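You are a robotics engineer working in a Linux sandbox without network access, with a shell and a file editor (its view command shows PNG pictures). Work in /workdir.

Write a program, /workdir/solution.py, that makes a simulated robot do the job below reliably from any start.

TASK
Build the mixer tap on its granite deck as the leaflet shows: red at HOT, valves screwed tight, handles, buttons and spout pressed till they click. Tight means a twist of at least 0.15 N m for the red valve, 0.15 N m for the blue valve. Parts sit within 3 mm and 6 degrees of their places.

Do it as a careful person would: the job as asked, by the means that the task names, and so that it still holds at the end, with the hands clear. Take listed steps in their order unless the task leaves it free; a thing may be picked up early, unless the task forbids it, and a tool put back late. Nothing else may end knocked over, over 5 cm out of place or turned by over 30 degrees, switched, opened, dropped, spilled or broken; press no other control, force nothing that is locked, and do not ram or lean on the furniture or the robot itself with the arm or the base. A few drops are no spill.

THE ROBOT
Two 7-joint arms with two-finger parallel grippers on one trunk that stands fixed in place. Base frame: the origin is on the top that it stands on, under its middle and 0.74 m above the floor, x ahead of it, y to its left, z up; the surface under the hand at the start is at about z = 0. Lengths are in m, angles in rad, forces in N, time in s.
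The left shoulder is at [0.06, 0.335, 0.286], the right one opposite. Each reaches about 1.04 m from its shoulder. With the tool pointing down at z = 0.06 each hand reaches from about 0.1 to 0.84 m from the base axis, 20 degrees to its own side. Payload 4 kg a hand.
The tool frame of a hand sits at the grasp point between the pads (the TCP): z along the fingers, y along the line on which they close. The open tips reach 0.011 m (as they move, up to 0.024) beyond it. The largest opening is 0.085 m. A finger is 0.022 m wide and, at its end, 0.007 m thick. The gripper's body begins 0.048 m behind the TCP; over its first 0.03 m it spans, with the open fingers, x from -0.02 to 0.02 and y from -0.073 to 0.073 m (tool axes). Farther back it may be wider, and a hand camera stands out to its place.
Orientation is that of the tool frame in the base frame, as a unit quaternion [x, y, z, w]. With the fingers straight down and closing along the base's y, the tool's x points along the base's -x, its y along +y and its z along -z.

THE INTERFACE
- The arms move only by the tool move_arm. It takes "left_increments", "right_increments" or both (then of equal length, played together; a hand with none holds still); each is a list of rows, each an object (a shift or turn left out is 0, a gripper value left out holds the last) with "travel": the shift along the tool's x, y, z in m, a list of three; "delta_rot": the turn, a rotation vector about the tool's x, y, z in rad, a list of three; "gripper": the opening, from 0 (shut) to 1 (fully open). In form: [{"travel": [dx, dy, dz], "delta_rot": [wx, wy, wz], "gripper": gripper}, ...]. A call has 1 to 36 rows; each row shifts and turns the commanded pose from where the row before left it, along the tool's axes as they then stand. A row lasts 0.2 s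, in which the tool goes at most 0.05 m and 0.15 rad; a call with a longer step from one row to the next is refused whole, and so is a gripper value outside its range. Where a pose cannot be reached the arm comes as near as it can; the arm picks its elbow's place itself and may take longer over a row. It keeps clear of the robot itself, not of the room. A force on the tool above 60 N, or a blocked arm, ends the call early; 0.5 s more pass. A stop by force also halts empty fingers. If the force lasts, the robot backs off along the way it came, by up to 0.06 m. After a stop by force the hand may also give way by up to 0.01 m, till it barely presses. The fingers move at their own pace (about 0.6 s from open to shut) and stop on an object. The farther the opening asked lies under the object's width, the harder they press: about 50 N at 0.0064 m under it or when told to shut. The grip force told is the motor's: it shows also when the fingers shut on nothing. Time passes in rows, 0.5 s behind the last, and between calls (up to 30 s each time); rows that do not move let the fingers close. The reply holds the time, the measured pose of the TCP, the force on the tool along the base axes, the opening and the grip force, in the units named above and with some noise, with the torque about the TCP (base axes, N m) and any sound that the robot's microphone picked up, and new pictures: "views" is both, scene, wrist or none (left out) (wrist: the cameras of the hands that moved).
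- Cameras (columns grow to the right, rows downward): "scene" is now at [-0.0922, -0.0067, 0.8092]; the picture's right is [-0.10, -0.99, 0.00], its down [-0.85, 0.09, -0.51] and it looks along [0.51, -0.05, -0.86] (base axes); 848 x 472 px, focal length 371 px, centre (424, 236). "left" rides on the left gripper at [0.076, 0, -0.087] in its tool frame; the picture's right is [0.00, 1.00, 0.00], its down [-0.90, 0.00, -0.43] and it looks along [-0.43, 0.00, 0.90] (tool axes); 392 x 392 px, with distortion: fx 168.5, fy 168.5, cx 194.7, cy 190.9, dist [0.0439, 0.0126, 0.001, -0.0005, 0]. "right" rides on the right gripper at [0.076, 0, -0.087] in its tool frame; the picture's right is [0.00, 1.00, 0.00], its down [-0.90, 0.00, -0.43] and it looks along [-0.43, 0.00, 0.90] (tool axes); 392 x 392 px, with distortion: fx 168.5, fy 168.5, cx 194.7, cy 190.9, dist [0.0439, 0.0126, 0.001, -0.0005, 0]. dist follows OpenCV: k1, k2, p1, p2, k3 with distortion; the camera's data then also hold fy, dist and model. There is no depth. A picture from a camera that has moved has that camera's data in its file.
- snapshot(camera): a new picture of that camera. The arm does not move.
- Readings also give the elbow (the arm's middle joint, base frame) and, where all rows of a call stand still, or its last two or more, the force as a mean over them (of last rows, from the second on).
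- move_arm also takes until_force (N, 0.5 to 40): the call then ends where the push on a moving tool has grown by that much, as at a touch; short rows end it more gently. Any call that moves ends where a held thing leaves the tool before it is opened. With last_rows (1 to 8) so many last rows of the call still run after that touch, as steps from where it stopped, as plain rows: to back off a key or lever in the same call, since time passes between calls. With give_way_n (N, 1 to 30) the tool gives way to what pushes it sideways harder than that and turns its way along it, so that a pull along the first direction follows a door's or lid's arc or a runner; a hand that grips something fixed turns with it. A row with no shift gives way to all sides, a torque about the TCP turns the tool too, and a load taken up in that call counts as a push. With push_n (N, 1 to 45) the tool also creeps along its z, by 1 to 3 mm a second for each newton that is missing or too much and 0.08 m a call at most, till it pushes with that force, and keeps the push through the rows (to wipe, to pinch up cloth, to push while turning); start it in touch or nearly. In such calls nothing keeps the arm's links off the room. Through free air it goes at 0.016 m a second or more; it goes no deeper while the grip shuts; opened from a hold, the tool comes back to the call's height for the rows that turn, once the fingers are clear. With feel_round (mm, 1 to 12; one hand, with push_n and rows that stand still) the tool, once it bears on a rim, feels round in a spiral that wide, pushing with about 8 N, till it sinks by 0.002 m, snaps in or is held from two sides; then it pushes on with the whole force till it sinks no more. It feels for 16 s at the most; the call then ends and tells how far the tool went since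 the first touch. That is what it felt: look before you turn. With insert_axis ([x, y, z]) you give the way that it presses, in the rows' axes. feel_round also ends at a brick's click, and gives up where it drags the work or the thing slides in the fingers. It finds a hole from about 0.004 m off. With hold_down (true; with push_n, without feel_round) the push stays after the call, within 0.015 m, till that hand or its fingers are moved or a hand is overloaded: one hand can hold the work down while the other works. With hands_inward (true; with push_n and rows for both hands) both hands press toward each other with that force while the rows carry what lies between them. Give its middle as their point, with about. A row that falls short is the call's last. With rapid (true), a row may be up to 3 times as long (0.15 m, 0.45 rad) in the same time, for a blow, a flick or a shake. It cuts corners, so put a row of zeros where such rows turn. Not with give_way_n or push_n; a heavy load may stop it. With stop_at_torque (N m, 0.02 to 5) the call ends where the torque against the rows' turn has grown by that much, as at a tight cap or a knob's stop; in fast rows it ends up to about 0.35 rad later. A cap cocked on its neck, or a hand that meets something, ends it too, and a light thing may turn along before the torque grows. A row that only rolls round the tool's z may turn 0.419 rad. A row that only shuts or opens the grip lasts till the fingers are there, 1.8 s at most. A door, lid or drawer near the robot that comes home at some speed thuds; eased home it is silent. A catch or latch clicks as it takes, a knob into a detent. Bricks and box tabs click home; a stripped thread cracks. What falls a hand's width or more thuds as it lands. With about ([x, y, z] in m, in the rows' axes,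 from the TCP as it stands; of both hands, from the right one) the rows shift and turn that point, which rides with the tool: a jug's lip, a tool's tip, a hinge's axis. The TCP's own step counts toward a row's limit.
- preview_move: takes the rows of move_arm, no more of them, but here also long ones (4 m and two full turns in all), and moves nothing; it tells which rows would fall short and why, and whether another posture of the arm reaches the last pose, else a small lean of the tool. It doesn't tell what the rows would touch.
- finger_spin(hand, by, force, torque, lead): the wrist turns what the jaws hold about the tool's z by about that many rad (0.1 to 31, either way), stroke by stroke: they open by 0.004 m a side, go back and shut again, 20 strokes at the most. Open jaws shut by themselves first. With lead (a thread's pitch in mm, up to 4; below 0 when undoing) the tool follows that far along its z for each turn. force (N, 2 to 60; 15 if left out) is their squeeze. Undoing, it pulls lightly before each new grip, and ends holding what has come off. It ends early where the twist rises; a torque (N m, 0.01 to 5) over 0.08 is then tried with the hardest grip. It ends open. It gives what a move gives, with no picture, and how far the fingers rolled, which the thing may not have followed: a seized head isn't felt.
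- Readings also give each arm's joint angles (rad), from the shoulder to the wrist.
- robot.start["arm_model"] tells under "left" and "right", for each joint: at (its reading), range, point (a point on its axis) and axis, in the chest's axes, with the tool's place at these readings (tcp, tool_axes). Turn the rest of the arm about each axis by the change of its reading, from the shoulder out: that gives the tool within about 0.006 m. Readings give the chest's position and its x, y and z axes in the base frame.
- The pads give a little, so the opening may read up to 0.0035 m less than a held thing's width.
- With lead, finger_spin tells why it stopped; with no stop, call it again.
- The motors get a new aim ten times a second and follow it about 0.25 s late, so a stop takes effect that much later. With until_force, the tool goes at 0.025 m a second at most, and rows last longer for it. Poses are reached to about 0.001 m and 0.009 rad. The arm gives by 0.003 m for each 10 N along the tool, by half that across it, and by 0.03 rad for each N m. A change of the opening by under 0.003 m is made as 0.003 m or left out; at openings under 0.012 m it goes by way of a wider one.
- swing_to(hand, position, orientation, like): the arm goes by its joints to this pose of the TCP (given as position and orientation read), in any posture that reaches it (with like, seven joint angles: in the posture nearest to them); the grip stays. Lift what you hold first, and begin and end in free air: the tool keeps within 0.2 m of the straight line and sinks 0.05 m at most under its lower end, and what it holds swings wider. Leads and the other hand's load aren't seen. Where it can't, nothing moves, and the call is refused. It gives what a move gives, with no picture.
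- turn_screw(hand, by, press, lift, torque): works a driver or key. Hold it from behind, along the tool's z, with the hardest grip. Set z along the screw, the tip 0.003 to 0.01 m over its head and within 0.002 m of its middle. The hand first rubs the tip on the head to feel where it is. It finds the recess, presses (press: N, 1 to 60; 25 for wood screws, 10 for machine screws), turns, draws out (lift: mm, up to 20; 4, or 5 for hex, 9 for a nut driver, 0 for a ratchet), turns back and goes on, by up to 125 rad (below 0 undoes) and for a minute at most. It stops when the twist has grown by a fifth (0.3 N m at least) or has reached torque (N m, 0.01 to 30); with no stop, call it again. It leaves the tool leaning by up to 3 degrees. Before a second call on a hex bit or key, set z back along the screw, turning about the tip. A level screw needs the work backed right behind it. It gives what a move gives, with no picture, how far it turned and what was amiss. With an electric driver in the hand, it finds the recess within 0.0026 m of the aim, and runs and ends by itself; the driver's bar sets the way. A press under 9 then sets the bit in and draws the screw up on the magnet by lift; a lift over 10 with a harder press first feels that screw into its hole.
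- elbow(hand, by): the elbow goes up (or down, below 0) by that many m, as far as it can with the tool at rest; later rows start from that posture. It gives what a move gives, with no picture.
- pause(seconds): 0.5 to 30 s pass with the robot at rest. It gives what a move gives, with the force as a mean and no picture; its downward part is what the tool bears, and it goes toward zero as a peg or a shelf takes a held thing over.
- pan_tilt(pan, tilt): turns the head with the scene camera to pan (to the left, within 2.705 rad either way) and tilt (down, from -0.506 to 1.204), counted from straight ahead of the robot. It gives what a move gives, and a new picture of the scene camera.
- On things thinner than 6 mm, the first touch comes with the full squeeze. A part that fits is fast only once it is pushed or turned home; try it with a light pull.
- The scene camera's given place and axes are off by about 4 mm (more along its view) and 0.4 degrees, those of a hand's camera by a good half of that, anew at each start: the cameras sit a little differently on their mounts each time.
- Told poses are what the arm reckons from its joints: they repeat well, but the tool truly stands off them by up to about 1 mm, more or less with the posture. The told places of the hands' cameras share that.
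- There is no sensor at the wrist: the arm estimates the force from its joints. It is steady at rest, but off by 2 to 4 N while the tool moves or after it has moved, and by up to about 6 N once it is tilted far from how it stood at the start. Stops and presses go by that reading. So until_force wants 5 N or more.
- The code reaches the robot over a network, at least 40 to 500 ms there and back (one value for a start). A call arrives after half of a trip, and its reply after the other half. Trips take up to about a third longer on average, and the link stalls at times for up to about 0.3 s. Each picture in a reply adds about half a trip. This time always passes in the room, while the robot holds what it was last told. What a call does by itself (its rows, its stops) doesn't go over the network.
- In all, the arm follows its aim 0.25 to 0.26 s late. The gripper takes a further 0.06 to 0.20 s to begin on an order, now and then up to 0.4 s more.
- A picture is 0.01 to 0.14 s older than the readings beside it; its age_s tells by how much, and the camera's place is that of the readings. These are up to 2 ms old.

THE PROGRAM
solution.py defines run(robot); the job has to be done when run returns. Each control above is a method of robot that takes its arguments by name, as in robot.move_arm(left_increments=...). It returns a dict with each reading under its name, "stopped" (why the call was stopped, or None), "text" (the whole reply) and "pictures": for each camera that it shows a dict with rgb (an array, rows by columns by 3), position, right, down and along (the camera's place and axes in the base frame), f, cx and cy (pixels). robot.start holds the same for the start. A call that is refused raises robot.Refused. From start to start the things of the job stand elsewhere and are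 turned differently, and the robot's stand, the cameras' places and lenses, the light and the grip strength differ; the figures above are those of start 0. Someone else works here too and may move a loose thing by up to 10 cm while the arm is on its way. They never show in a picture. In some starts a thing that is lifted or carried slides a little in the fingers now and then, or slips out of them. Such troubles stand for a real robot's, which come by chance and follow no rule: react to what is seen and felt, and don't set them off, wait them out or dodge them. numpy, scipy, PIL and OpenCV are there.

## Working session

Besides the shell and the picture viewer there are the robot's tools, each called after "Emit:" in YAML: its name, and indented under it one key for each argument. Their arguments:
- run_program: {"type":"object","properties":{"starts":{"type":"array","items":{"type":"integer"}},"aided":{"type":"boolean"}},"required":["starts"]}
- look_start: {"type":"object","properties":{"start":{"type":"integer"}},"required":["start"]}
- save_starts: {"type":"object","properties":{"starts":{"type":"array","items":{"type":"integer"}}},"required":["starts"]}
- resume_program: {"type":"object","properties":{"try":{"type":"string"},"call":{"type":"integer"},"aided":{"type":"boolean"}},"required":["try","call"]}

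Start 0 reads:
t: 0.0
left_position: [0.4338, 0.1512, 0.3618]
left_orientation: [0.0, 1.0, -0.001, 0.0]
left_ft_force: [0.0, 0.0, 0.0]
left_wrist_torque: [0.0, 0.0, 0.0]
left_grip_width: 0.0853
left_finger_force: 0.2
left_joint angles: [0.049, 0.286, -0.545, 1.388, 0.147, 1.506, 2.555]
left_elbow: [0.1759, 0.331, 0.6901]
right_position: [0.4369, -0.1448, 0.3067]
right_orientation: [0.001, 1.0, 0.0, 0.001]
right_ft_force: [0.0, 0.0, 0.0]
right_wrist_torque: [0.0, 0.0, 0.0]
right_grip_width: 0.0853
right_finger_force: 0.1
right_joint angles: [0.049, 0.328, -0.564, 1.52, 0.178, 1.344, 2.513]
right_elbow: [0.192, -0.3298, 0.6848]
chest position: [-0.0002, -0.0001, 0.2858]
chest axes: [[1.0, 0.0, 0.0], [0.0, 1.0, 0.0], [0.0, 0.0, 1.0]]
head pan, tilt: [-0.099, 1.033]
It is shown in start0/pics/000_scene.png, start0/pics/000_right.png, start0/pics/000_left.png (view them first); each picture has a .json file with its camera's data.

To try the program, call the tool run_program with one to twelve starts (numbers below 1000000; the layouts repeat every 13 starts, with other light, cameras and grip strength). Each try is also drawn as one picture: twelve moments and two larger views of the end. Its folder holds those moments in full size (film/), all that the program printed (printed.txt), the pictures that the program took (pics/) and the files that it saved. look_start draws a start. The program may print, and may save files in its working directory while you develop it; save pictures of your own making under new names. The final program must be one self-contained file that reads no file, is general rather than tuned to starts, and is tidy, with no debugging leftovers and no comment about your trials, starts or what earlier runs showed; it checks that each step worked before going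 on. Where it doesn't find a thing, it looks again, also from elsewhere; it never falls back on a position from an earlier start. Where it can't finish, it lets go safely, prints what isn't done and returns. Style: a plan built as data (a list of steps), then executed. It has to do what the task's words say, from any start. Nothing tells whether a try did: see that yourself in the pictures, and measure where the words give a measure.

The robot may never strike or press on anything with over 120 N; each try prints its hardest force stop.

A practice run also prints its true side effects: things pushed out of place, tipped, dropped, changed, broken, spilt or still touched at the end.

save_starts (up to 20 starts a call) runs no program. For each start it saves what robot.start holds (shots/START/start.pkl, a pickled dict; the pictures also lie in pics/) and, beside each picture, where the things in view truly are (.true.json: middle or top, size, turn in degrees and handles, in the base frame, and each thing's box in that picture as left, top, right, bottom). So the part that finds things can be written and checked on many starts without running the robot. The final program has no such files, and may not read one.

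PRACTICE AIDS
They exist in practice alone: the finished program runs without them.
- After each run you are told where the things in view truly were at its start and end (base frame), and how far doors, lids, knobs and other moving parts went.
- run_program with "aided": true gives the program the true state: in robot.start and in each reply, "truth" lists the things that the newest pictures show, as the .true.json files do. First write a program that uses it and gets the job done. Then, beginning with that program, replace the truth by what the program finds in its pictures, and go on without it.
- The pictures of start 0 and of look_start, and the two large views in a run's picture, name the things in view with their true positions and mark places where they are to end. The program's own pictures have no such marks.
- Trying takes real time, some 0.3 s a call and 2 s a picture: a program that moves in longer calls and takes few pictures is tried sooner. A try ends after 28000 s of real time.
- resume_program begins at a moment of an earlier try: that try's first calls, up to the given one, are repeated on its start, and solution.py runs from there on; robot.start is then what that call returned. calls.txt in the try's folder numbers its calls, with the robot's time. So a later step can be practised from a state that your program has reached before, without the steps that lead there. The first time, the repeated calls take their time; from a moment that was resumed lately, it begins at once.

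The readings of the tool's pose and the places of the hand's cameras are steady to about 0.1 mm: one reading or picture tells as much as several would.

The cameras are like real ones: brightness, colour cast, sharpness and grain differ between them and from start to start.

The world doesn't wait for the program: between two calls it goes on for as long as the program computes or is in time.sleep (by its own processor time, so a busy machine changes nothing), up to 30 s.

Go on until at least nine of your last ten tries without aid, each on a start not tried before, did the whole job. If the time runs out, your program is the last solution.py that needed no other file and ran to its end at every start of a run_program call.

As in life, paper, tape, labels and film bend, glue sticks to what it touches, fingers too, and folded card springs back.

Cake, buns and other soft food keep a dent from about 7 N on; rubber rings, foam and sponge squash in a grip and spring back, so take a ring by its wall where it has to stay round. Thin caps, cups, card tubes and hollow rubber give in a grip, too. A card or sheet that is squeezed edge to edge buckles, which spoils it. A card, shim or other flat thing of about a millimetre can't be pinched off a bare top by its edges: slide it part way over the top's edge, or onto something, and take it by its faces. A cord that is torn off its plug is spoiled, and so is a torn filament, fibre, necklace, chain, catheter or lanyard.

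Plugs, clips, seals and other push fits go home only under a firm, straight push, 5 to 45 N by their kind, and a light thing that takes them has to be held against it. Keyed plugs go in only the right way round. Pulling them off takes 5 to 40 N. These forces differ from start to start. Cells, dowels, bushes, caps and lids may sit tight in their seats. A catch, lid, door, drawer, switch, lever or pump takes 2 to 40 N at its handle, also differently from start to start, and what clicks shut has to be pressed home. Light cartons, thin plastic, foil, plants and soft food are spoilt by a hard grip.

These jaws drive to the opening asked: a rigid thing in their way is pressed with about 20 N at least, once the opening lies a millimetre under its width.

```bash
cd /workdir; ls -laR . | head -50; cat start0/pics/*.json; nproc; free -g; python3 -c "import cv2, scipy, numpy; print(cv2.__version__, scipy.__version__, numpy.__version__)"
```

```text
.:
total 16
drwxr-xr-x  4 agent agent 4096 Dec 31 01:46 .
drwxr-xr-x 22 root  root  4096 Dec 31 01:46 ..
drwxr-xr-x  2 agent agent 4096 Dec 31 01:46 pics
drwxr-xr-x  3 agent agent 4096 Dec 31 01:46 start0

./pics:
total 8
drwxr-xr-x 2 agent agent 4096 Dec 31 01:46 .
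drwxr-xr-x 4 agent agent 4096 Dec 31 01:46 ..

./start0:
total 12
drwxr-xr-x 3 agent agent 4096 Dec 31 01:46 .
drwxr-xr-x 4 agent agent 4096 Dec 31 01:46 ..
drwxr-xr-x 2 agent agent 4096 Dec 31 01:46 pics

./start0/pics:
total 1156
drwxr-xr-x 2 agent agent   4096 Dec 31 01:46 .
drwxr-xr-x 3 agent agent   4096 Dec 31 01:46 ..
-rw-r--r-- 1 agent agent    272 Jan  1  1970 000_left.json
-rw-r--r-- 1 agent agent 227138 Jan  1  1970 000_left.png
-rw-r--r-- 1 agent agent    275 Jan  1  1970 000_right.json
-rw-r--r-- 1 agent agent 259144 Jan  1  1970 000_right.png
-rw-r--r-- 1 agent agent    199 Jan  1  1970 000_scene.json
-rw-r--r-- 1 agent agent 668021 Jan  1  1970 000_scene.png
{"position": [0.358, 0.1503, 0.4483], "right": [-0.0005, 1.0, -0.0014], "down": [0.9034, 0.001, 0.4287], "along": [0.4287, -0.0011, -0.9034], "f": 168.5, "cx": 194.7, "cy": 190.9, "fy": 168.5, "dist": [0.0439, 0.0126, 0.001, -0.0005, 0], "model": "radial", "age_s": 0.033}{"position": [0.3596, -0.1459, 0.3938], "right": [0.0007, 1.0, -0.0006], "down": [0.9029, -0.0004, 0.4299], "along": [0.4299, -0.0008, -0.9029], "f": 168.5, "cx": 194.7, "cy": 190.9, "fy": 168.5, "dist": [0.0439, 0.0126, 0.001, -0.0005, 0], "model": "radial", "age_s": 0.038}{"position": [-0.0922, -0.0067, 0.8092], "right": [-0.0996, -0.995, 0.0], "down": [-0.8549, 0.0855, -0.5117], "along": [0.5092, -0.051, -0.8591], "f": 370.6, "cx": 424.0, "cy": 236.0, "age_s": 0.031}2
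               total        used        free      shared  buff/cache   available
Mem:               3           0           3           0           0           3
Swap:              0           0           0
4.12.0 1.16.1 2.3.5
```

View /workdir/start0/pics/000_scene.png

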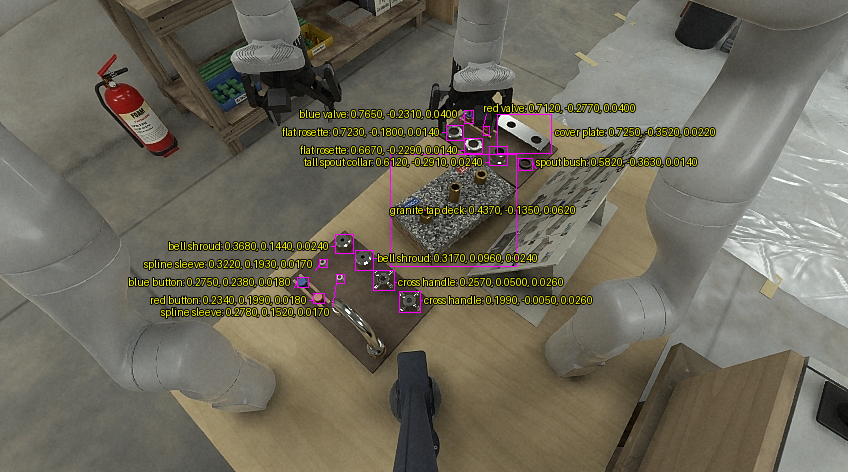

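View /workdir/start0/pics/000_right.png

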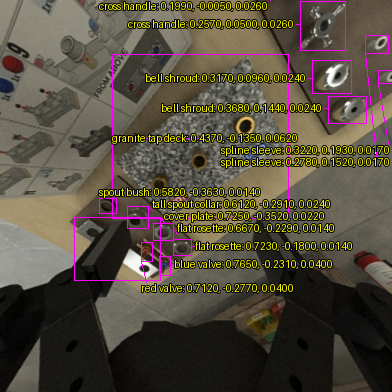

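View /workdir/start0/pics/000_left.png

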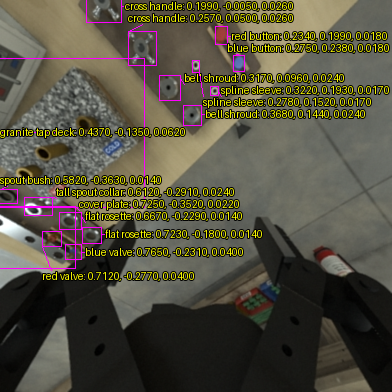

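Emit:
save_starts:
  starts: [0,1,2,3,4,5,6,7,8,9,10,11,12]

```text
shots/0: start.pkl, pics/000_scene.true.json, pics/000_right.true.json, pics/000_left.true.json
shots/1: start.pkl, pics/000_scene.true.json, pics/000_right.true.json, pics/000_left.true.json
shots/2: start.pkl, pics/000_scene.true.json, pics/000_right.true.json, pics/000_left.true.json
shots/3: start.pkl, pics/000_scene.true.json, pics/000_right.true.json, pics/000_left.true.json
start 4: the simulator could not run this start; take another
shots/5: start.pkl, pics/000_scene.true.json, pics/000_right.true.json, pics/000_left.true.json
shots/6: start.pkl, pics/000_scene.true.json, pics/000_right.true.json, pics/000_left.true.json
shots/7: start.pkl, pics/000_scene.true.json, pics/000_right.true.json, pics/000_left.true.json
shots/8: start.pkl, pics/000_scene.true.json, pics/000_right.true.json, pics/000_left.true.json
shots/9: start.pkl, pics/000_scene.true.json, pics/000_right.true.json, pics/000_left.true.json
shots/10: start.pkl, pics/000_scene.true.json, pics/000_right.true.json, pics/000_left.true.json
shots/11: start.pkl, pics/000_scene.true.json, pics/000_right.true.json, pics/000_left.true.json
shots/12: start.pkl, pics/000_scene.true.json, pics/000_right.true.json, pics/000_left.true.json
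```

```bash
cd /workdir; ls -R shots/0 pics; python3 -c "
import json,pickle
d=json.load(open('shots/0/pics/000_scene.true.json'))
print(type(d))
for t in (d if isinstance(d,list) else d.items()): print(t)
s=pickle.load(open('shots/0/start.pkl','rb'))
for k,v in s.items():
    if k!='pictures': print(k,':',v)
for k,v in s['pictures'].items(): print(k,{a:(b if a!='rgb' else b.shape) for a,b in v.items()})
"
```

```text
pics:

shots/0:
pics
start.pkl

shots/0/pics:
000_left.json
000_left.png
000_left.true.json
000_right.json
000_right.png
000_right.true.json
000_scene.json
000_scene.png
000_scene.true.json
<class 'dict'>
('time_s', 0.0)
('things', [{'name': 'granite tap deck', 'centre': [0.437, -0.135, 0.062], 'size': [0.28, 0.16, 0.123], 'yaw': 124.0, 'tilt': 0, 'foot_top_z': [0.0, 0.123], 'box': [390, 154, 516, 266]}, {'name': 'cover plate', 'centre': [0.725, -0.352, 0.022], 'size': [0.244, 0.056, 0.01], 'yaw': -139.0, 'tilt': 0, 'foot_top_z': [0.017, 0.027], 'box': [497, 114, 551, 153]}, {'name': 'flat rosette', 'centre': [0.723, -0.18, 0.014], 'size': [0.052, 0.052, 0.01], 'yaw': 131.0, 'tilt': 0, 'foot_top_z': [0.009, 0.019], 'box': [446, 125, 463, 140]}, {'name': 'bell shroud', 'centre': [0.368, 0.144, 0.024], 'size': [0.041, 0.041, 0.03], 'yaw': 133.0, 'tilt': 0, 'foot_top_z': [0.009, 0.039], 'box': [335, 234, 353, 253]}, {'name': 'spline sleeve', 'centre': [0.322, 0.193, 0.017], 'size': [0.015, 0.015, 0.016], 'yaw': 133.0, 'tilt': 0, 'foot_top_z': [0.009, 0.025], 'box': [319, 259, 327, 267]}, {'name': 'flat rosette', 'centre': [0.667, -0.229, 0.014], 'size': [0.052, 0.052, 0.01], 'yaw': 131.0, 'tilt': 0, 'foot_top_z': [0.009, 0.019], 'box': [464, 138, 482, 153]}, {'name': 'bell shroud', 'centre': [0.317, 0.096, 0.024], 'size': [0.041, 0.041, 0.03], 'yaw': 133.0,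 'tilt': 0, 'foot_top_z': [0.009, 0.039], 'box': [355, 250, 373, 270]}, {'name': 'spline sleeve', 'centre': [0.278, 0.152, 0.017], 'size': [0.015, 0.015, 0.016], 'yaw': 133.0, 'tilt': 0, 'foot_top_z': [0.009, 0.025], 'box': [336, 274, 344, 283]}, {'name': 'tall spout collar', 'centre': [0.612, -0.291, 0.024], 'size': [0.042, 0.042, 0.03], 'yaw': 131.0, 'tilt': 0, 'foot_top_z': [0.009, 0.039], 'box': [489, 146, 507, 165]}, {'name': 'spout bush', 'centre': [0.582, -0.363, 0.014], 'size': [0.037, 0.037, 0.01], 'yaw': 131.0, 'tilt': 0, 'foot_top_z': [0.009, 0.019], 'box': [518, 158, 532, 170]}, {'name': 'red valve', 'centre': [0.712, -0.277, 0.04], 'size': [0.028, 0.025, 0.056], 'yaw': 131.0, 'tilt': 0, 'foot_top_z': [0.012, 0.068], 'box': [483, 126, 489, 135]}, {'name': 'cross handle', 'centre': [0.257, 0.05, 0.026], 'size': [0.058, 0.058, 0.033], 'yaw': 133.0, 'tilt': 0, 'foot_top_z': [0.009, 0.042], 'box': [373, 270, 394, 290]}, {'name': 'red button', 'centre': [0.234, 0.199, 0.018], 'size': [0.022, 0.022, 0.016], 'yaw': 133.0, 'tilt': 0, 'foot_top_z': [0.011, 0.026], 'box': [313, 293, 324, 303]}, {'name': 'blue valve', 'centre': [0.765, -0.231, 0.04], 'size': [0.028, 0.025, 0.056], 'yaw': 131.0, 'tilt': 0, 'foot_top_z': [0.012, 0.068], 'box': [464, 110, 473, 123]}, {'name': 'cross handle', 'centre': [0.199, -0.005, 0.026], 'size': [0.058, 0.058, 0.033], 'yaw': 133.0, 'tilt': 0, 'foot_top_z': [0.009, 0.042], 'box': [399, 291, 420, 312]}, {'name': 'blue button', 'centre': [0.275, 0.238, 0.018], 'size': [0.022, 0.022, 0.016], 'yaw': 133.0, 'tilt': 0, 'foot_top_z': [0.011, 0.026], 'box': [297, 277, 308, 287]}])
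stopped : None
text : t: 0.0
left_position: [0.4338, 0.1512, 0.3618]
left_orientation: [0.0, 1.0, -0.001, 0.0]
left_ft_force: [0.0, 0.0, 0.0]
left_wrist_torque: [0.0, 0.0, 0.0]
left_grip_width: 0.0853
left_finger_force: 0.2
left_joint angles: [0.049, 0.286, -0.545, 1.388, 0.147, 1.506, 2.555]
left_elbow: [0.1759, 0.331, 0.6901]
right_position: [0.4369, -0.1448, 0.3067]
right_orientation: [0.001, 1.0, 0.0, 0.001]
right_ft_force: [0.0, 0.0, 0.0]
right_wrist_torque: [0.0, 0.0, 0.0]
right_grip_width: 0.0853
right_finger_force: 0.1
right_joint angles: [0.049, 0.328, -0.564, 1.52, 0.178, 1.344, 2.513]
right_elbow: [0.192, -0.3298, 0.6848]
chest position: [-0.0002, -0.0001, 0.2858]
chest axes: [[1.0, 0.0, 0.0], [0.0, 1.0, 0.0], [0.0, 0.0, 1.0]]
head pan, tilt: [-0.099, 1.033]
t : 0.0
left_position : [0.4338, 0.1512, 0.3618]
left_orientation : [0.0, 1.0, -0.001, 0.0]
left_ft_force : [0.0, 0.0, 0.0]
left_wrist_torque : [0.0, 0.0, 0.0]
left_grip_width : 0.0853
left_finger_force : 0.2
left_joint angles : [0.049, 0.286, -0.545, 1.388, 0.147, 1.506, 2.555]
left_elbow : [0.1759, 0.331, 0.6901]
right_position : [0.4369, -0.1448, 0.3067]
right_orientation : [0.001, 1.0, 0.0, 0.001]
right_ft_force : [0.0, 0.0, 0.0]
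right_wrist_torque : [0.0, 0.0, 0.0]
right_grip_width : 0.0853
right_finger_force : 0.1
right_joint angles : [0.049, 0.328, -0.564, 1.52, 0.178, 1.344, 2.513]
right_elbow : [0.192, -0.3298, 0.6848]
chest position : [-0.0002, -0.0001, 0.2858]
chest axes : [[1.0, 0.0, 0.0], [0.0, 1.0, 0.0], [0.0, 0.0, 1.0]]
head pan, tilt : [-0.099, 1.033]
arm_model : {'left': {'at': [0.04957, 0.28658, -0.54507, 1.38789, 0.14626, 1.50692, 2.55534], 'range': [[-3.05433, 3.05433], [-2.19911, 2.19911], [-3.05433, 3.05433], [0.03491, 2.53073], [-3.05433, 3.05433], [-2.04204, 2.04204], [-3.05433, 3.05433]], 'point': [[0.06, 0.33, -0.1283], [0.0603, 0.3354, 0.0], [0.12, 0.3388, 0.2018], [0.1759, 0.3305, 0.4046], [0.3458, 0.2103, 0.3923], [0.4338, 0.1517, 0.3856], [0.4337, 0.1513, 0.2182]], 'axis': [[0.0, 0.0, -1.0], [0.0496, 0.9988, 0.0], [0.2822, -0.014, 0.9592], [0.5391, 0.8294, -0.1465], [0.8316, -0.5517, -0.0632], [0.5528, 0.8333, -0.001], [-0.0001, -0.0011, -1.0]], 'slides': [False, False, False, False, False, False, False], 'tcp': [0.4337, 0.1512, 0.0761], 'tool_axes': [[-1.0, -0.0005, 0.0001], [-0.0005, 1.0, -0.0011], [-0.0001, -0.0011, -1.0]]}, 'right': {'at': [0.04835, 0.32742, -0.56339, 1.52001, 0.1782, 1.34443, 2.51293], 'range': [[-3.05433, 3.05433], [-2.19911, 2.19911], [-3.05433, 3.05433], [0.03491, 2.53073], [-3.05433, 3.05433], [-2.04204, 2.04204], [-3.05433, 3.05433]], 'point': [[0.06, -0.33, -0.1283], [0.0603, -0.3354, 0.0], [0.1281, -0.3385, 0.1992], [0.1922, -0.33, 0.3995], [0.3532, -0.2055, 0.3541], [0.4367, -0.1447, 0.3304], [0.4368, -0.1446, 0.1629]], 'axis': [[0.0, 0.0, 1.0], [-0.0484, 0.9988, 0.0], [-0.3211, -0.0156, -0.9469], [-0.546, 0.82, 0.1717], [-0.7891, -0.5722, 0.2235], [-0.5872, 0.8094, -0.0011], [-0.0014, 0.0003, 1.0]], 'slides': [False, False, False, False, False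, False, False], 'tcp': [0.437, -0.1447, 0.0209], 'tool_axes': [[-1.0, 0.001, -0.0014], [0.001, 1.0, -0.0003], [0.0014, -0.0003, -1.0]]}}
scene {'position': array([-0.0922, -0.0067,  0.8092]), 'right': array([-0.0996, -0.995 ,  0.    ]), 'down': array([-0.8549,  0.0855, -0.5117]), 'along': array([ 0.5092, -0.051 , -0.8591]), 'f': 370.6, 'cx': 424.0, 'cy': 236.0, 'age_s': 0.031, 'rgb': (472, 848, 3)}
right {'position': array([ 0.3596, -0.1459,  0.3938]), 'right': array([ 7.e-04,  1.e+00, -6.e-04]), 'down': array([ 9.029e-01, -4.000e-04,  4.299e-01]), 'along': array([ 4.299e-01, -8.000e-04, -9.029e-01]), 'f': 168.5, 'cx': 194.7, 'cy': 190.9, 'fy': 168.5, 'dist': array([ 0.0439,  0.0126,  0.001 , -0.0005,  0.    ]), 'model': 'radial', 'age_s': 0.038, 'rgb': (392, 392, 3)}
left {'position': array([0.358 , 0.1503, 0.4483]), 'right': array([-5.0e-04,  1.0e+00, -1.4e-03]), 'down': array([0.9034, 0.001 , 0.4287]), 'along': array([ 0.4287, -0.0011, -0.9034]), 'f': 168.5, 'cx': 194.7, 'cy': 190.9, 'fy': 168.5, 'dist': array([ 0.0439,  0.0126,  0.001 , -0.0005,  0.    ]), 'model': 'radial', 'age_s': 0.033, 'rgb': (392, 392, 3)}
```

```bash
cd /workdir; mkdir -p v; python3 -c "
import json,pickle,cv2,numpy as np
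S=[0,1,2,3,5,6,7,8,9,10,11,12]
ims=[]
for s in S:
    st=pickle.load(open(f'shots/{s}/start.pkl','rb'))
    im=st['pictures']['scene']['rgb'][:,:,::-1].copy()
    cv2.putText(im,str(s),(10,30),0,1,(0,255,255),2)
    ims.append(im)
    d=json.load(open(f'shots/{s}/pics/000_scene.true.json'))
    print(s, st['head pan, tilt'], st['pictures']['scene']['position'], st['left_position'], st['right_position'])
    for t in d['things']: print('   ',t['name'],t['centre'],t['size'],t['yaw'],t['tilt'],t['foot_top_z'])
for k in range(2):
    a=ims[k*6:k*6+6]
    cv2.imwrite(f'v/m{k}.png',np.vstack([np.hstack(a[i:i+2]) for i in (0,2,4)]))
"
```

```text
0 [-0.099, 1.033] [-0.0922 -0.0067  0.8092] [0.4338, 0.1512, 0.3618] [0.4369, -0.1448, 0.3067]
    granite tap deck [0.437, -0.135, 0.062] [0.28, 0.16, 0.123] 124.0 0 [0.0, 0.123]
    cover plate [0.725, -0.352, 0.022] [0.244, 0.056, 0.01] -139.0 0 [0.017, 0.027]
    flat rosette [0.723, -0.18, 0.014] [0.052, 0.052, 0.01] 131.0 0 [0.009, 0.019]
    bell shroud [0.368, 0.144, 0.024] [0.041, 0.041, 0.03] 133.0 0 [0.009, 0.039]
    spline sleeve [0.322, 0.193, 0.017] [0.015, 0.015, 0.016] 133.0 0 [0.009, 0.025]
    flat rosette [0.667, -0.229, 0.014] [0.052, 0.052, 0.01] 131.0 0 [0.009, 0.019]
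    bell shroud [0.317, 0.096, 0.024] [0.041, 0.041, 0.03] 133.0 0 [0.009, 0.039]
    spline sleeve [0.278, 0.152, 0.017] [0.015, 0.015, 0.016] 133.0 0 [0.009, 0.025]
    tall spout collar [0.612, -0.291, 0.024] [0.042, 0.042, 0.03] 131.0 0 [0.009, 0.039]
    spout bush [0.582, -0.363, 0.014] [0.037, 0.037, 0.01] 131.0 0 [0.009, 0.019]
    red valve [0.712, -0.277, 0.04] [0.028, 0.025, 0.056] 131.0 0 [0.012, 0.068]
    cross handle [0.257, 0.05, 0.026] [0.058, 0.058, 0.033] 133.0 0 [0.009, 0.042]
    red button [0.234, 0.199, 0.018] [0.022, 0.022, 0.016] 133.0 0 [0.011, 0.026]
    blue valve [0.765, -0.231, 0.04] [0.028, 0.025, 0.056] 131.0 0 [0.012, 0.068]
    cross handle [0.199, -0.005, 0.026] [0.058, 0.058, 0.033] 133.0 0 [0.009, 0.042]
    blue button [0.275, 0.238, 0.018] [0.022, 0.022, 0.016] 133.0 0 [0.011, 0.026]
1 [-0.564, 0.986] [-0.0998 -0.0381  0.8125] [0.435, 0.1493, 0.3117] [0.5128, -0.3614, 0.306]
    granite tap deck [0.441, -0.174, 0.062] [0.28, 0.16, 0.123] 134.0 0 [0.0, 0.123]
    cover plate [0.712, -0.401, 0.022] [0.244, 0.056, 0.01] -126.0 0 [0.017, 0.027]
    flat rosette [0.673, -0.233, 0.014] [0.052, 0.052, 0.01] 144.0 0 [0.009, 0.019]
    bell shroud [0.374, 0.062, 0.024] [0.041, 0.041, 0.03] 133.0 0 [0.009, 0.039]
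    spline sleeve [0.327, 0.112, 0.017] [0.015, 0.015, 0.016] 133.0 0 [0.009, 0.025]
    flat rosette [0.628, -0.294, 0.014] [0.052, 0.052, 0.01] 144.0 0 [0.009, 0.019]
    bell shroud [0.323, 0.014, 0.024] [0.041, 0.041, 0.03] 133.0 0 [0.009, 0.039]
    spline sleeve [0.283, 0.071, 0.017] [0.015, 0.015, 0.016] 133.0 0 [0.009, 0.025]
    tall spout collar [0.589, -0.366, 0.024] [0.042, 0.042, 0.03] 144.0 0 [0.009, 0.039]
    spout bush [0.575, -0.443, 0.014] [0.037, 0.037, 0.01] 144.0 0 [0.009, 0.019]
    red valve [0.683, -0.33, 0.04] [0.028, 0.025, 0.056] 144.0 0 [0.012, 0.068]
    cross handle [0.263, -0.031, 0.026] [0.058, 0.058, 0.033] 133.0 0 [0.009, 0.042]
    red button [0.239, 0.118, 0.018] [0.022, 0.022, 0.016] 133.0 0 [0.011, 0.026]
    blue valve [0.725, -0.274, 0.04] [0.028, 0.025, 0.056] 144.0 0 [0.012, 0.068]
    cross handle [0.205, -0.087, 0.026] [0.058, 0.058, 0.033] 133.0 0 [0.009, 0.042]
    blue button [0.28, 0.157, 0.018] [0.022, 0.022, 0.016] 133.0 0 [0.011, 0.026]
2 [-0.3, 1.159] [-0.1032 -0.0175  0.8013] [0.378, 0.2619, 0.3472] [0.4477, -0.1042, 0.2973]
    granite tap deck [0.459, 0.005, 0.062] [0.28, 0.16, 0.123] 69.0 0 [0.0, 0.123]
    cover plate [0.445, -0.397, 0.022] [0.244, 0.056, 0.01] 173.0 0 [0.017, 0.027]
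    flat rosette [0.572, -0.28, 0.014] [0.052, 0.052, 0.01] 83.0 0 [0.009, 0.019]
    bell shroud [0.565, 0.217, 0.024] [0.041, 0.041, 0.03] 90.0 0 [0.009, 0.039]
    spline sleeve [0.565, 0.285, 0.017] [0.015, 0.015, 0.016] 90.0 0 [0.009, 0.025]
    flat rosette [0.498, -0.271, 0.014] [0.052, 0.052, 0.01] 83.0 0 [0.009, 0.019]
    bell shroud [0.495, 0.217, 0.024] [0.041, 0.041, 0.03] 90.0 0 [0.009, 0.039]
    spline sleeve [0.505, 0.285, 0.017] [0.015, 0.015, 0.016] 90.0 0 [0.009, 0.025]
    tall spout collar [0.415, -0.272, 0.024] [0.042, 0.042, 0.03] 83.0 0 [0.009, 0.039]
    spout bush [0.341, -0.298, 0.014] [0.037, 0.037, 0.01] 83.0 0 [0.009, 0.019]
    red valve [0.493, -0.337, 0.04] [0.028, 0.025, 0.056] 83.0 0 [0.012, 0.068]
    cross handle [0.42, 0.225, 0.026] [0.058, 0.058, 0.033] 90.0 0 [0.009, 0.042]
    red button [0.505, 0.35, 0.018] [0.022, 0.022, 0.016] 90.0 0 [0.011, 0.026]
    blue valve [0.562, -0.346, 0.04] [0.028, 0.025, 0.056] 83.0 0 [0.012, 0.068]
    cross handle [0.34, 0.225, 0.026] [0.058, 0.058, 0.033] 90.0 0 [0.009, 0.042]
    blue button [0.562, 0.35, 0.018] [0.022, 0.022, 0.016] 90.0 0 [0.011, 0.026]
3 [-0.082, 1.021] [-0.0913 -0.0057  0.81  ] [0.3573, 0.1166, 0.3849] [0.337, -0.1657, 0.3824]
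    granite tap deck [0.454, -0.142, 0.062] [0.28, 0.16, 0.123] 125.0 0 [0.0, 0.123]
    cover plate [0.74, -0.372, 0.022] [0.244, 0.056, 0.01] -138.0 0 [0.017, 0.027]
    flat rosette [0.737, -0.2, 0.014] [0.052, 0.052, 0.01] 132.0 0 [0.009, 0.019]
    bell shroud [0.395, 0.12, 0.024] [0.041, 0.041, 0.03] 131.0 0 [0.009, 0.039]
    spline sleeve [0.35, 0.171, 0.017] [0.015, 0.015, 0.016] 131.0 0 [0.009, 0.025]
    flat rosette [0.681, -0.25, 0.014] [0.052, 0.052, 0.01] 132.0 0 [0.009, 0.019]
    bell shroud [0.342, 0.074, 0.024] [0.041, 0.041, 0.03] 131.0 0 [0.009, 0.039]
    spline sleeve [0.305, 0.131, 0.017] [0.015, 0.015, 0.016] 131.0 0 [0.009, 0.025]
    tall spout collar [0.627, -0.312, 0.024] [0.042, 0.042, 0.03] 132.0 0 [0.009, 0.039]
    spout bush [0.598, -0.385, 0.014] [0.037, 0.037, 0.01] 132.0 0 [0.009, 0.019]
    red valve [0.727, -0.297, 0.04] [0.028, 0.025, 0.056] 132.0 0 [0.012, 0.068]
    cross handle [0.28, 0.03, 0.026] [0.058, 0.058, 0.033] 131.0 0 [0.009, 0.042]
    red button [0.262, 0.18, 0.018] [0.022, 0.022, 0.016] 131.0 0 [0.011, 0.026]
    blue valve [0.779, -0.251, 0.04] [0.028, 0.025, 0.056] 132.0 0 [0.012, 0.068]
    cross handle [0.22, -0.023, 0.026] [0.058, 0.058, 0.033] 131.0 0 [0.009, 0.042]
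    blue button [0.305, 0.218, 0.018] [0.022, 0.022, 0.016] 131.0 0 [0.011, 0.026]
5 [0.18, 0.953] [-0.0879  0.0131  0.8149] [0.3985, 0.4839, 0.3649] [0.3754, 0.0317, 0.363]
    granite tap deck [0.475, 0.1, 0.062] [0.28, 0.16, 0.123] 97.0 0 [0.0, 0.123]
    cover plate [0.478, -0.293, 0.022] [0.244, 0.056, 0.01] -174.0 0 [0.017, 0.027]
    flat rosette [0.576, -0.151, 0.014] [0.052, 0.052, 0.01] 96.0 0 [0.009, 0.019]
    bell shroud [0.565, 0.317, 0.024] [0.041, 0.041, 0.03] 90.0 0 [0.009, 0.039]
    spline sleeve [0.565, 0.385, 0.017] [0.015, 0.015, 0.016] 90.0 0 [0.009, 0.025]
    flat rosette [0.501, -0.159, 0.014] [0.052, 0.052, 0.01] 96.0 0 [0.009, 0.019]
    bell shroud [0.495, 0.317, 0.024] [0.041, 0.041, 0.03] 90.0 0 [0.009, 0.039]
    spline sleeve [0.505, 0.385, 0.017] [0.015, 0.015, 0.016] 90.0 0 [0.009, 0.025]
    tall spout collar [0.421, -0.179, 0.024] [0.042, 0.042, 0.03] 96.0 0 [0.009, 0.039]
    spout bush [0.355, -0.221, 0.014] [0.037, 0.037, 0.01] 96.0 0 [0.009, 0.019]
    red valve [0.511, -0.224, 0.04] [0.028, 0.025, 0.056] 96.0 0 [0.012, 0.068]
    cross handle [0.42, 0.325, 0.026] [0.058, 0.058, 0.033] 90.0 0 [0.009, 0.042]
    red button [0.505, 0.45, 0.018] [0.022, 0.022, 0.016] 90.0 0 [0.011, 0.026]
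    blue valve [0.581, -0.217, 0.04] [0.028, 0.025, 0.056] 96.0 0 [0.012, 0.068]
    cross handle [0.34, 0.325, 0.026] [0.058, 0.058, 0.033] 90.0 0 [0.009, 0.042]
    blue button [0.562, 0.45, 0.018] [0.022, 0.022, 0.016] 90.0 0 [0.011, 0.026]
6 [0.113, 1.07] [-0.0947  0.0074  0.8068] [0.4792, 0.2565, 0.2871] [0.3604, -0.1076, 0.3716]
    granite tap deck [0.377, -0.071, 0.062] [0.28, 0.16, 0.123] 128.0 0 [0.0, 0.123]
    cover plate [0.653, -0.28, 0.022] [0.244, 0.056, 0.01] -133.0 0 [0.017, 0.027]
    flat rosette [0.633, -0.109, 0.014] [0.052, 0.052, 0.01] 137.0 0 [0.009, 0.019]
    bell shroud [0.333, 0.175, 0.024] [0.041, 0.041, 0.03] 124.0 0 [0.009, 0.039]
    spline sleeve [0.295, 0.232, 0.017] [0.015, 0.015, 0.016] 124.0 0 [0.009, 0.025]
    flat rosette [0.582, -0.164, 0.014] [0.052, 0.052, 0.01] 137.0 0 [0.009, 0.019]
    bell shroud [0.275, 0.136, 0.024] [0.041, 0.041, 0.03] 124.0 0 [0.009, 0.039]
    spline sleeve [0.245, 0.198, 0.017] [0.015, 0.015, 0.016] 124.0 0 [0.009, 0.025]
    tall spout collar [0.534, -0.232, 0.024] [0.042, 0.042, 0.03] 137.0 0 [0.009, 0.039]
    spout bush [0.512, -0.307, 0.014] [0.037, 0.037, 0.01] 137.0 0 [0.009, 0.019]
    red valve [0.632, -0.206, 0.04] [0.028, 0.025, 0.056] 137.0 0 [0.012, 0.068]
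    cross handle [0.208, 0.101, 0.026] [0.058, 0.058, 0.033] 124.0 0 [0.009, 0.042]
    red button [0.209, 0.252, 0.018] [0.022, 0.022, 0.016] 124.0 0 [0.011, 0.026]
    blue valve [0.68, -0.155, 0.04] [0.028, 0.025, 0.056] 137.0 0 [0.012, 0.068]
    cross handle [0.142, 0.056, 0.026] [0.058, 0.058, 0.033] 124.0 0 [0.009, 0.042]
    blue button [0.256, 0.284, 0.018] [0.022, 0.022, 0.016] 124.0 0 [0.011, 0.026]
7 [0.187, 0.958] [-0.0883  0.0136  0.8146] [0.4131, 0.4515, 0.3469] [0.3746, 0.0347, 0.3466]
    granite tap deck [0.504, 0.089, 0.062] [0.28, 0.16, 0.123] 103.0 0 [0.0, 0.123]
    cover plate [0.458, -0.279, 0.022] [0.244, 0.056, 0.01] -176.0 0 [0.017, 0.027]
    flat rosette [0.561, -0.141, 0.014] [0.052, 0.052, 0.01] 94.0 0 [0.009, 0.019]
    bell shroud [0.557, 0.326, 0.024] [0.041, 0.041, 0.03] 89.0 0 [0.009, 0.039]
    spline sleeve [0.559, 0.394, 0.017] [0.015, 0.015, 0.016] 89.0 0 [0.009, 0.025]
    flat rosette [0.486, -0.146, 0.014] [0.052, 0.052, 0.01] 94.0 0 [0.009, 0.019]
    bell shroud [0.487, 0.327, 0.024] [0.041, 0.041, 0.03] 89.0 0 [0.009, 0.039]
    spline sleeve [0.499, 0.395, 0.017] [0.015, 0.015, 0.016] 89.0 0 [0.009, 0.025]
    tall spout collar [0.405, -0.162, 0.024] [0.042, 0.042, 0.03] 94.0 0 [0.009, 0.039]
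    spout bush [0.337, -0.201, 0.014] [0.037, 0.037, 0.01] 94.0 0 [0.009, 0.019]
    red valve [0.493, -0.212, 0.04] [0.028, 0.025, 0.056] 94.0 0 [0.012, 0.068]
    cross handle [0.413, 0.336, 0.026] [0.058, 0.058, 0.033] 89.0 0 [0.009, 0.042]
    red button [0.5, 0.46, 0.018] [0.022, 0.022, 0.016] 89.0 0 [0.011, 0.026]
    blue valve [0.563, -0.207, 0.04] [0.028, 0.025, 0.056] 94.0 0 [0.012, 0.068]
    cross handle [0.333, 0.338, 0.026] [0.058, 0.058, 0.033] 89.0 0 [0.009, 0.042]
    blue button [0.557, 0.459, 0.018] [0.022, 0.022, 0.016] 89.0 0 [0.011, 0.026]
8 [-0.04, 0.96] [-0.0872 -0.0029  0.8144] [0.4383, 0.3217, 0.3497] [0.4534, -0.0785, 0.3331]
    granite tap deck [0.487, -0.025, 0.062] [0.28, 0.16, 0.123] 85.0 0 [0.0, 0.123]
    cover plate [0.421, -0.403, 0.022] [0.244, 0.056, 0.01] -178.0 0 [0.017, 0.027]
    flat rosette [0.528, -0.268, 0.014] [0.052, 0.052, 0.01] 92.0 0 [0.009, 0.019]
    bell shroud [0.566, 0.216, 0.024] [0.041, 0.041, 0.03] 92.0 0 [0.009, 0.039]
    spline sleeve [0.563, 0.284, 0.017] [0.015, 0.015, 0.016] 92.0 0 [0.009, 0.025]
    flat rosette [0.453, -0.271, 0.014] [0.052, 0.052, 0.01] 92.0 0 [0.009, 0.019]
    bell shroud [0.496, 0.214, 0.024] [0.041, 0.041, 0.03] 92.0 0 [0.009, 0.039]
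    spline sleeve [0.503, 0.282, 0.017] [0.015, 0.015, 0.016] 92.0 0 [0.009, 0.025]
    tall spout collar [0.372, -0.285, 0.024] [0.042, 0.042, 0.03] 92.0 0 [0.009, 0.039]
    spout bush [0.303, -0.322, 0.014] [0.037, 0.037, 0.01] 92.0 0 [0.009, 0.019]
    red valve [0.459, -0.336, 0.04] [0.028, 0.025, 0.056] 92.0 0 [0.012, 0.068]
    cross handle [0.42, 0.219, 0.026] [0.058, 0.058, 0.033] 92.0 0 [0.009, 0.042]
    red button [0.501, 0.347, 0.018] [0.022, 0.022, 0.016] 92.0 0 [0.011, 0.026]
    blue valve [0.529, -0.334, 0.04] [0.028, 0.025, 0.056] 92.0 0 [0.012, 0.068]
    cross handle [0.34, 0.216, 0.026] [0.058, 0.058, 0.033] 92.0 0 [0.009, 0.042]
    blue button [0.558, 0.349, 0.018] [0.022, 0.022, 0.016] 92.0 0 [0.011, 0.026]
9 [-0.042, 1.023] [-0.0912 -0.0029  0.8099] [0.4327, 0.1563, 0.3025] [0.43, -0.1626, 0.3333]
    granite tap deck [0.452, -0.141, 0.062] [0.28, 0.16, 0.123] 128.0 0 [0.0, 0.123]
    cover plate [0.722, -0.363, 0.022] [0.244, 0.056, 0.01] -133.0 0 [0.017, 0.027]
    flat rosette [0.701, -0.191, 0.014] [0.052, 0.052, 0.01] 137.0 0 [0.009, 0.019]
    bell shroud [0.387, 0.129, 0.024] [0.041, 0.041, 0.03] 135.0 0 [0.009, 0.039]
    spline sleeve [0.339, 0.177, 0.017] [0.015, 0.015, 0.016] 135.0 0 [0.009, 0.025]
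    flat rosette [0.651, -0.247, 0.014] [0.052, 0.052, 0.01] 137.0 0 [0.009, 0.019]
    bell shroud [0.338, 0.079, 0.024] [0.041, 0.041, 0.03] 135.0 0 [0.009, 0.039]
    spline sleeve [0.297, 0.134, 0.017] [0.015, 0.015, 0.016] 135.0 0 [0.009, 0.025]
    tall spout collar [0.603, -0.315, 0.024] [0.042, 0.042, 0.03] 137.0 0 [0.009, 0.039]
    spout bush [0.582, -0.39, 0.014] [0.037, 0.037, 0.01] 137.0 0 [0.009, 0.019]
    red valve [0.701, -0.289, 0.04] [0.028, 0.025, 0.056] 137.0 0 [0.012, 0.068]
    cross handle [0.279, 0.032, 0.026] [0.058, 0.058, 0.033] 135.0 0 [0.009, 0.042]
    red button [0.251, 0.18, 0.018] [0.022, 0.022, 0.016] 135.0 0 [0.011, 0.026]
    blue valve [0.749, -0.238, 0.04] [0.028, 0.025, 0.056] 137.0 0 [0.012, 0.068]
    cross handle [0.223, -0.025, 0.026] [0.058, 0.058, 0.033] 135.0 0 [0.009, 0.042]
    blue button [0.291, 0.221, 0.018] [0.022, 0.022, 0.016] 135.0 0 [0.011, 0.026]
10 [0.021, 0.951] [-0.0867  0.0016  0.815 ] [0.2221, 0.6288, 0.3343] [0.3723, -0.0542, 0.3417]
    granite tap deck [0.475, 0.042, 0.062] [0.28, 0.16, 0.123] 93.0 0 [0.0, 0.123]
    cover plate [0.505, -0.333, 0.022] [0.244, 0.056, 0.01] 176.0 0 [0.017, 0.027]
    flat rosette [0.626, -0.211, 0.014] [0.052, 0.052, 0.01] 86.0 0 [0.009, 0.019]
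    bell shroud [0.614, 0.273, 0.024] [0.041, 0.041, 0.03] 89.0 0 [0.009, 0.039]
    spline sleeve [0.616, 0.341, 0.017] [0.015, 0.015, 0.016] 89.0 0 [0.009, 0.025]
    flat rosette [0.552, -0.205, 0.014] [0.052, 0.052, 0.01] 86.0 0 [0.009, 0.019]
    bell shroud [0.544, 0.275, 0.024] [0.041, 0.041, 0.03] 89.0 0 [0.009, 0.039]
    spline sleeve [0.556, 0.342, 0.017] [0.015, 0.015, 0.016] 89.0 0 [0.009, 0.025]
    tall spout collar [0.469, -0.21, 0.024] [0.042, 0.042, 0.03] 86.0 0 [0.009, 0.039]
    spout bush [0.397, -0.239, 0.014] [0.037, 0.037, 0.01] 86.0 0 [0.009, 0.019]
    red valve [0.55, -0.271, 0.04] [0.028, 0.025, 0.056] 86.0 0 [0.012, 0.068]
    cross handle [0.469, 0.285, 0.026] [0.058, 0.058, 0.033] 89.0 0 [0.009, 0.042]
    red button [0.557, 0.407, 0.018] [0.022, 0.022, 0.016] 89.0 0 [0.011, 0.026]
    blue valve [0.619, -0.276, 0.04] [0.028, 0.025, 0.056] 86.0 0 [0.012, 0.068]
    cross handle [0.389, 0.287, 0.026] [0.058, 0.058, 0.033] 89.0 0 [0.009, 0.042]
    blue button [0.614, 0.406, 0.018] [0.022, 0.022, 0.016] 89.0 0 [0.011, 0.026]
11 [-0.257, 0.983] [-0.0909 -0.0181  0.8128] [0.4318, 0.1594, 0.3032] [0.4542, -0.2978, 0.3588]
    granite tap deck [0.484, -0.128, 0.062] [0.28, 0.16, 0.123] 128.0 0 [0.0, 0.123]
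    cover plate [0.692, -0.405, 0.022] [0.244, 0.056, 0.01] -137.0 0 [0.017, 0.027]
    flat rosette [0.684, -0.232, 0.014] [0.052, 0.052, 0.01] 133.0 0 [0.009, 0.019]
    bell shroud [0.387, 0.058, 0.024] [0.041, 0.041, 0.03] 135.0 0 [0.009, 0.039]
    spline sleeve [0.339, 0.106, 0.017] [0.015, 0.015, 0.016] 135.0 0 [0.009, 0.025]
    flat rosette [0.629, -0.284, 0.014] [0.052, 0.052, 0.01] 133.0 0 [0.009, 0.019]
    bell shroud [0.338, 0.009, 0.024] [0.041, 0.041, 0.03] 135.0 0 [0.009, 0.039]
    spline sleeve [0.297, 0.064, 0.017] [0.015, 0.015, 0.016] 135.0 0 [0.009, 0.025]
    tall spout collar [0.577, -0.348, 0.024] [0.042, 0.042, 0.03] 133.0 0 [0.009, 0.039]
    spout bush [0.551, -0.422, 0.014] [0.037, 0.037, 0.01] 133.0 0 [0.009, 0.019]
    red valve [0.677, -0.33, 0.04] [0.028, 0.025, 0.056] 133.0 0 [0.012, 0.068]
    cross handle [0.279, -0.039, 0.026] [0.058, 0.058, 0.033] 135.0 0 [0.009, 0.042]
    red button [0.251, 0.11, 0.018] [0.022, 0.022, 0.016] 135.0 0 [0.011, 0.026]
    blue valve [0.728, -0.282, 0.04] [0.028, 0.025, 0.056] 133.0 0 [0.012, 0.068]
    cross handle [0.223, -0.095, 0.026] [0.058, 0.058, 0.033] 135.0 0 [0.009, 0.042]
    blue button [0.291, 0.15, 0.018] [0.022, 0.022, 0.016] 135.0 0 [0.011, 0.026]
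12 [0.141, 1.086] [-0.096   0.0091  0.8057] [0.3467, 0.146, 0.3876] [0.4341, -0.1534, 0.2979]
    granite tap deck [0.427, -0.119, 0.062] [0.28, 0.16, 0.123] 126.0 0 [0.0, 0.123]
    cover plate [0.721, -0.336, 0.022] [0.244, 0.056, 0.01] -131.0 0 [0.017, 0.027]
    flat rosette [0.696, -0.165, 0.014] [0.052, 0.052, 0.01] 139.0 0 [0.009, 0.019]
    bell shroud [0.373, 0.136, 0.024] [0.041, 0.041, 0.03] 135.0 0 [0.009, 0.039]
    spline sleeve [0.325, 0.184, 0.017] [0.015, 0.015, 0.016] 135.0 0 [0.009, 0.025]
    flat rosette [0.647, -0.221, 0.014] [0.052, 0.052, 0.01] 139.0 0 [0.009, 0.019]
    bell shroud [0.323, 0.087, 0.024] [0.041, 0.041, 0.03] 135.0 0 [0.009, 0.039]
    spline sleeve [0.282, 0.142, 0.017] [0.015, 0.015, 0.016] 135.0 0 [0.009, 0.025]
    tall spout collar [0.601, -0.29, 0.024] [0.042, 0.042, 0.03] 139.0 0 [0.009, 0.039]
    spout bush [0.581, -0.366, 0.014] [0.037, 0.037, 0.01] 139.0 0 [0.009, 0.019]
    red valve [0.698, -0.263, 0.04] [0.028, 0.025, 0.056] 139.0 0 [0.012, 0.068]
    cross handle [0.264, 0.04, 0.026] [0.058, 0.058, 0.033] 135.0 0 [0.009, 0.042]
    red button [0.237, 0.189, 0.018] [0.022, 0.022, 0.016] 135.0 0 [0.011, 0.026]
    blue valve [0.744, -0.21, 0.04] [0.028, 0.025, 0.056] 139.0 0 [0.012, 0.068]
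    cross handle [0.207, -0.016, 0.026] [0.058, 0.058, 0.033] 135.0 0 [0.009, 0.042]
    blue button [0.277, 0.229, 0.018] [0.022, 0.022, 0.016] 135.0 0 [0.011, 0.026]
```

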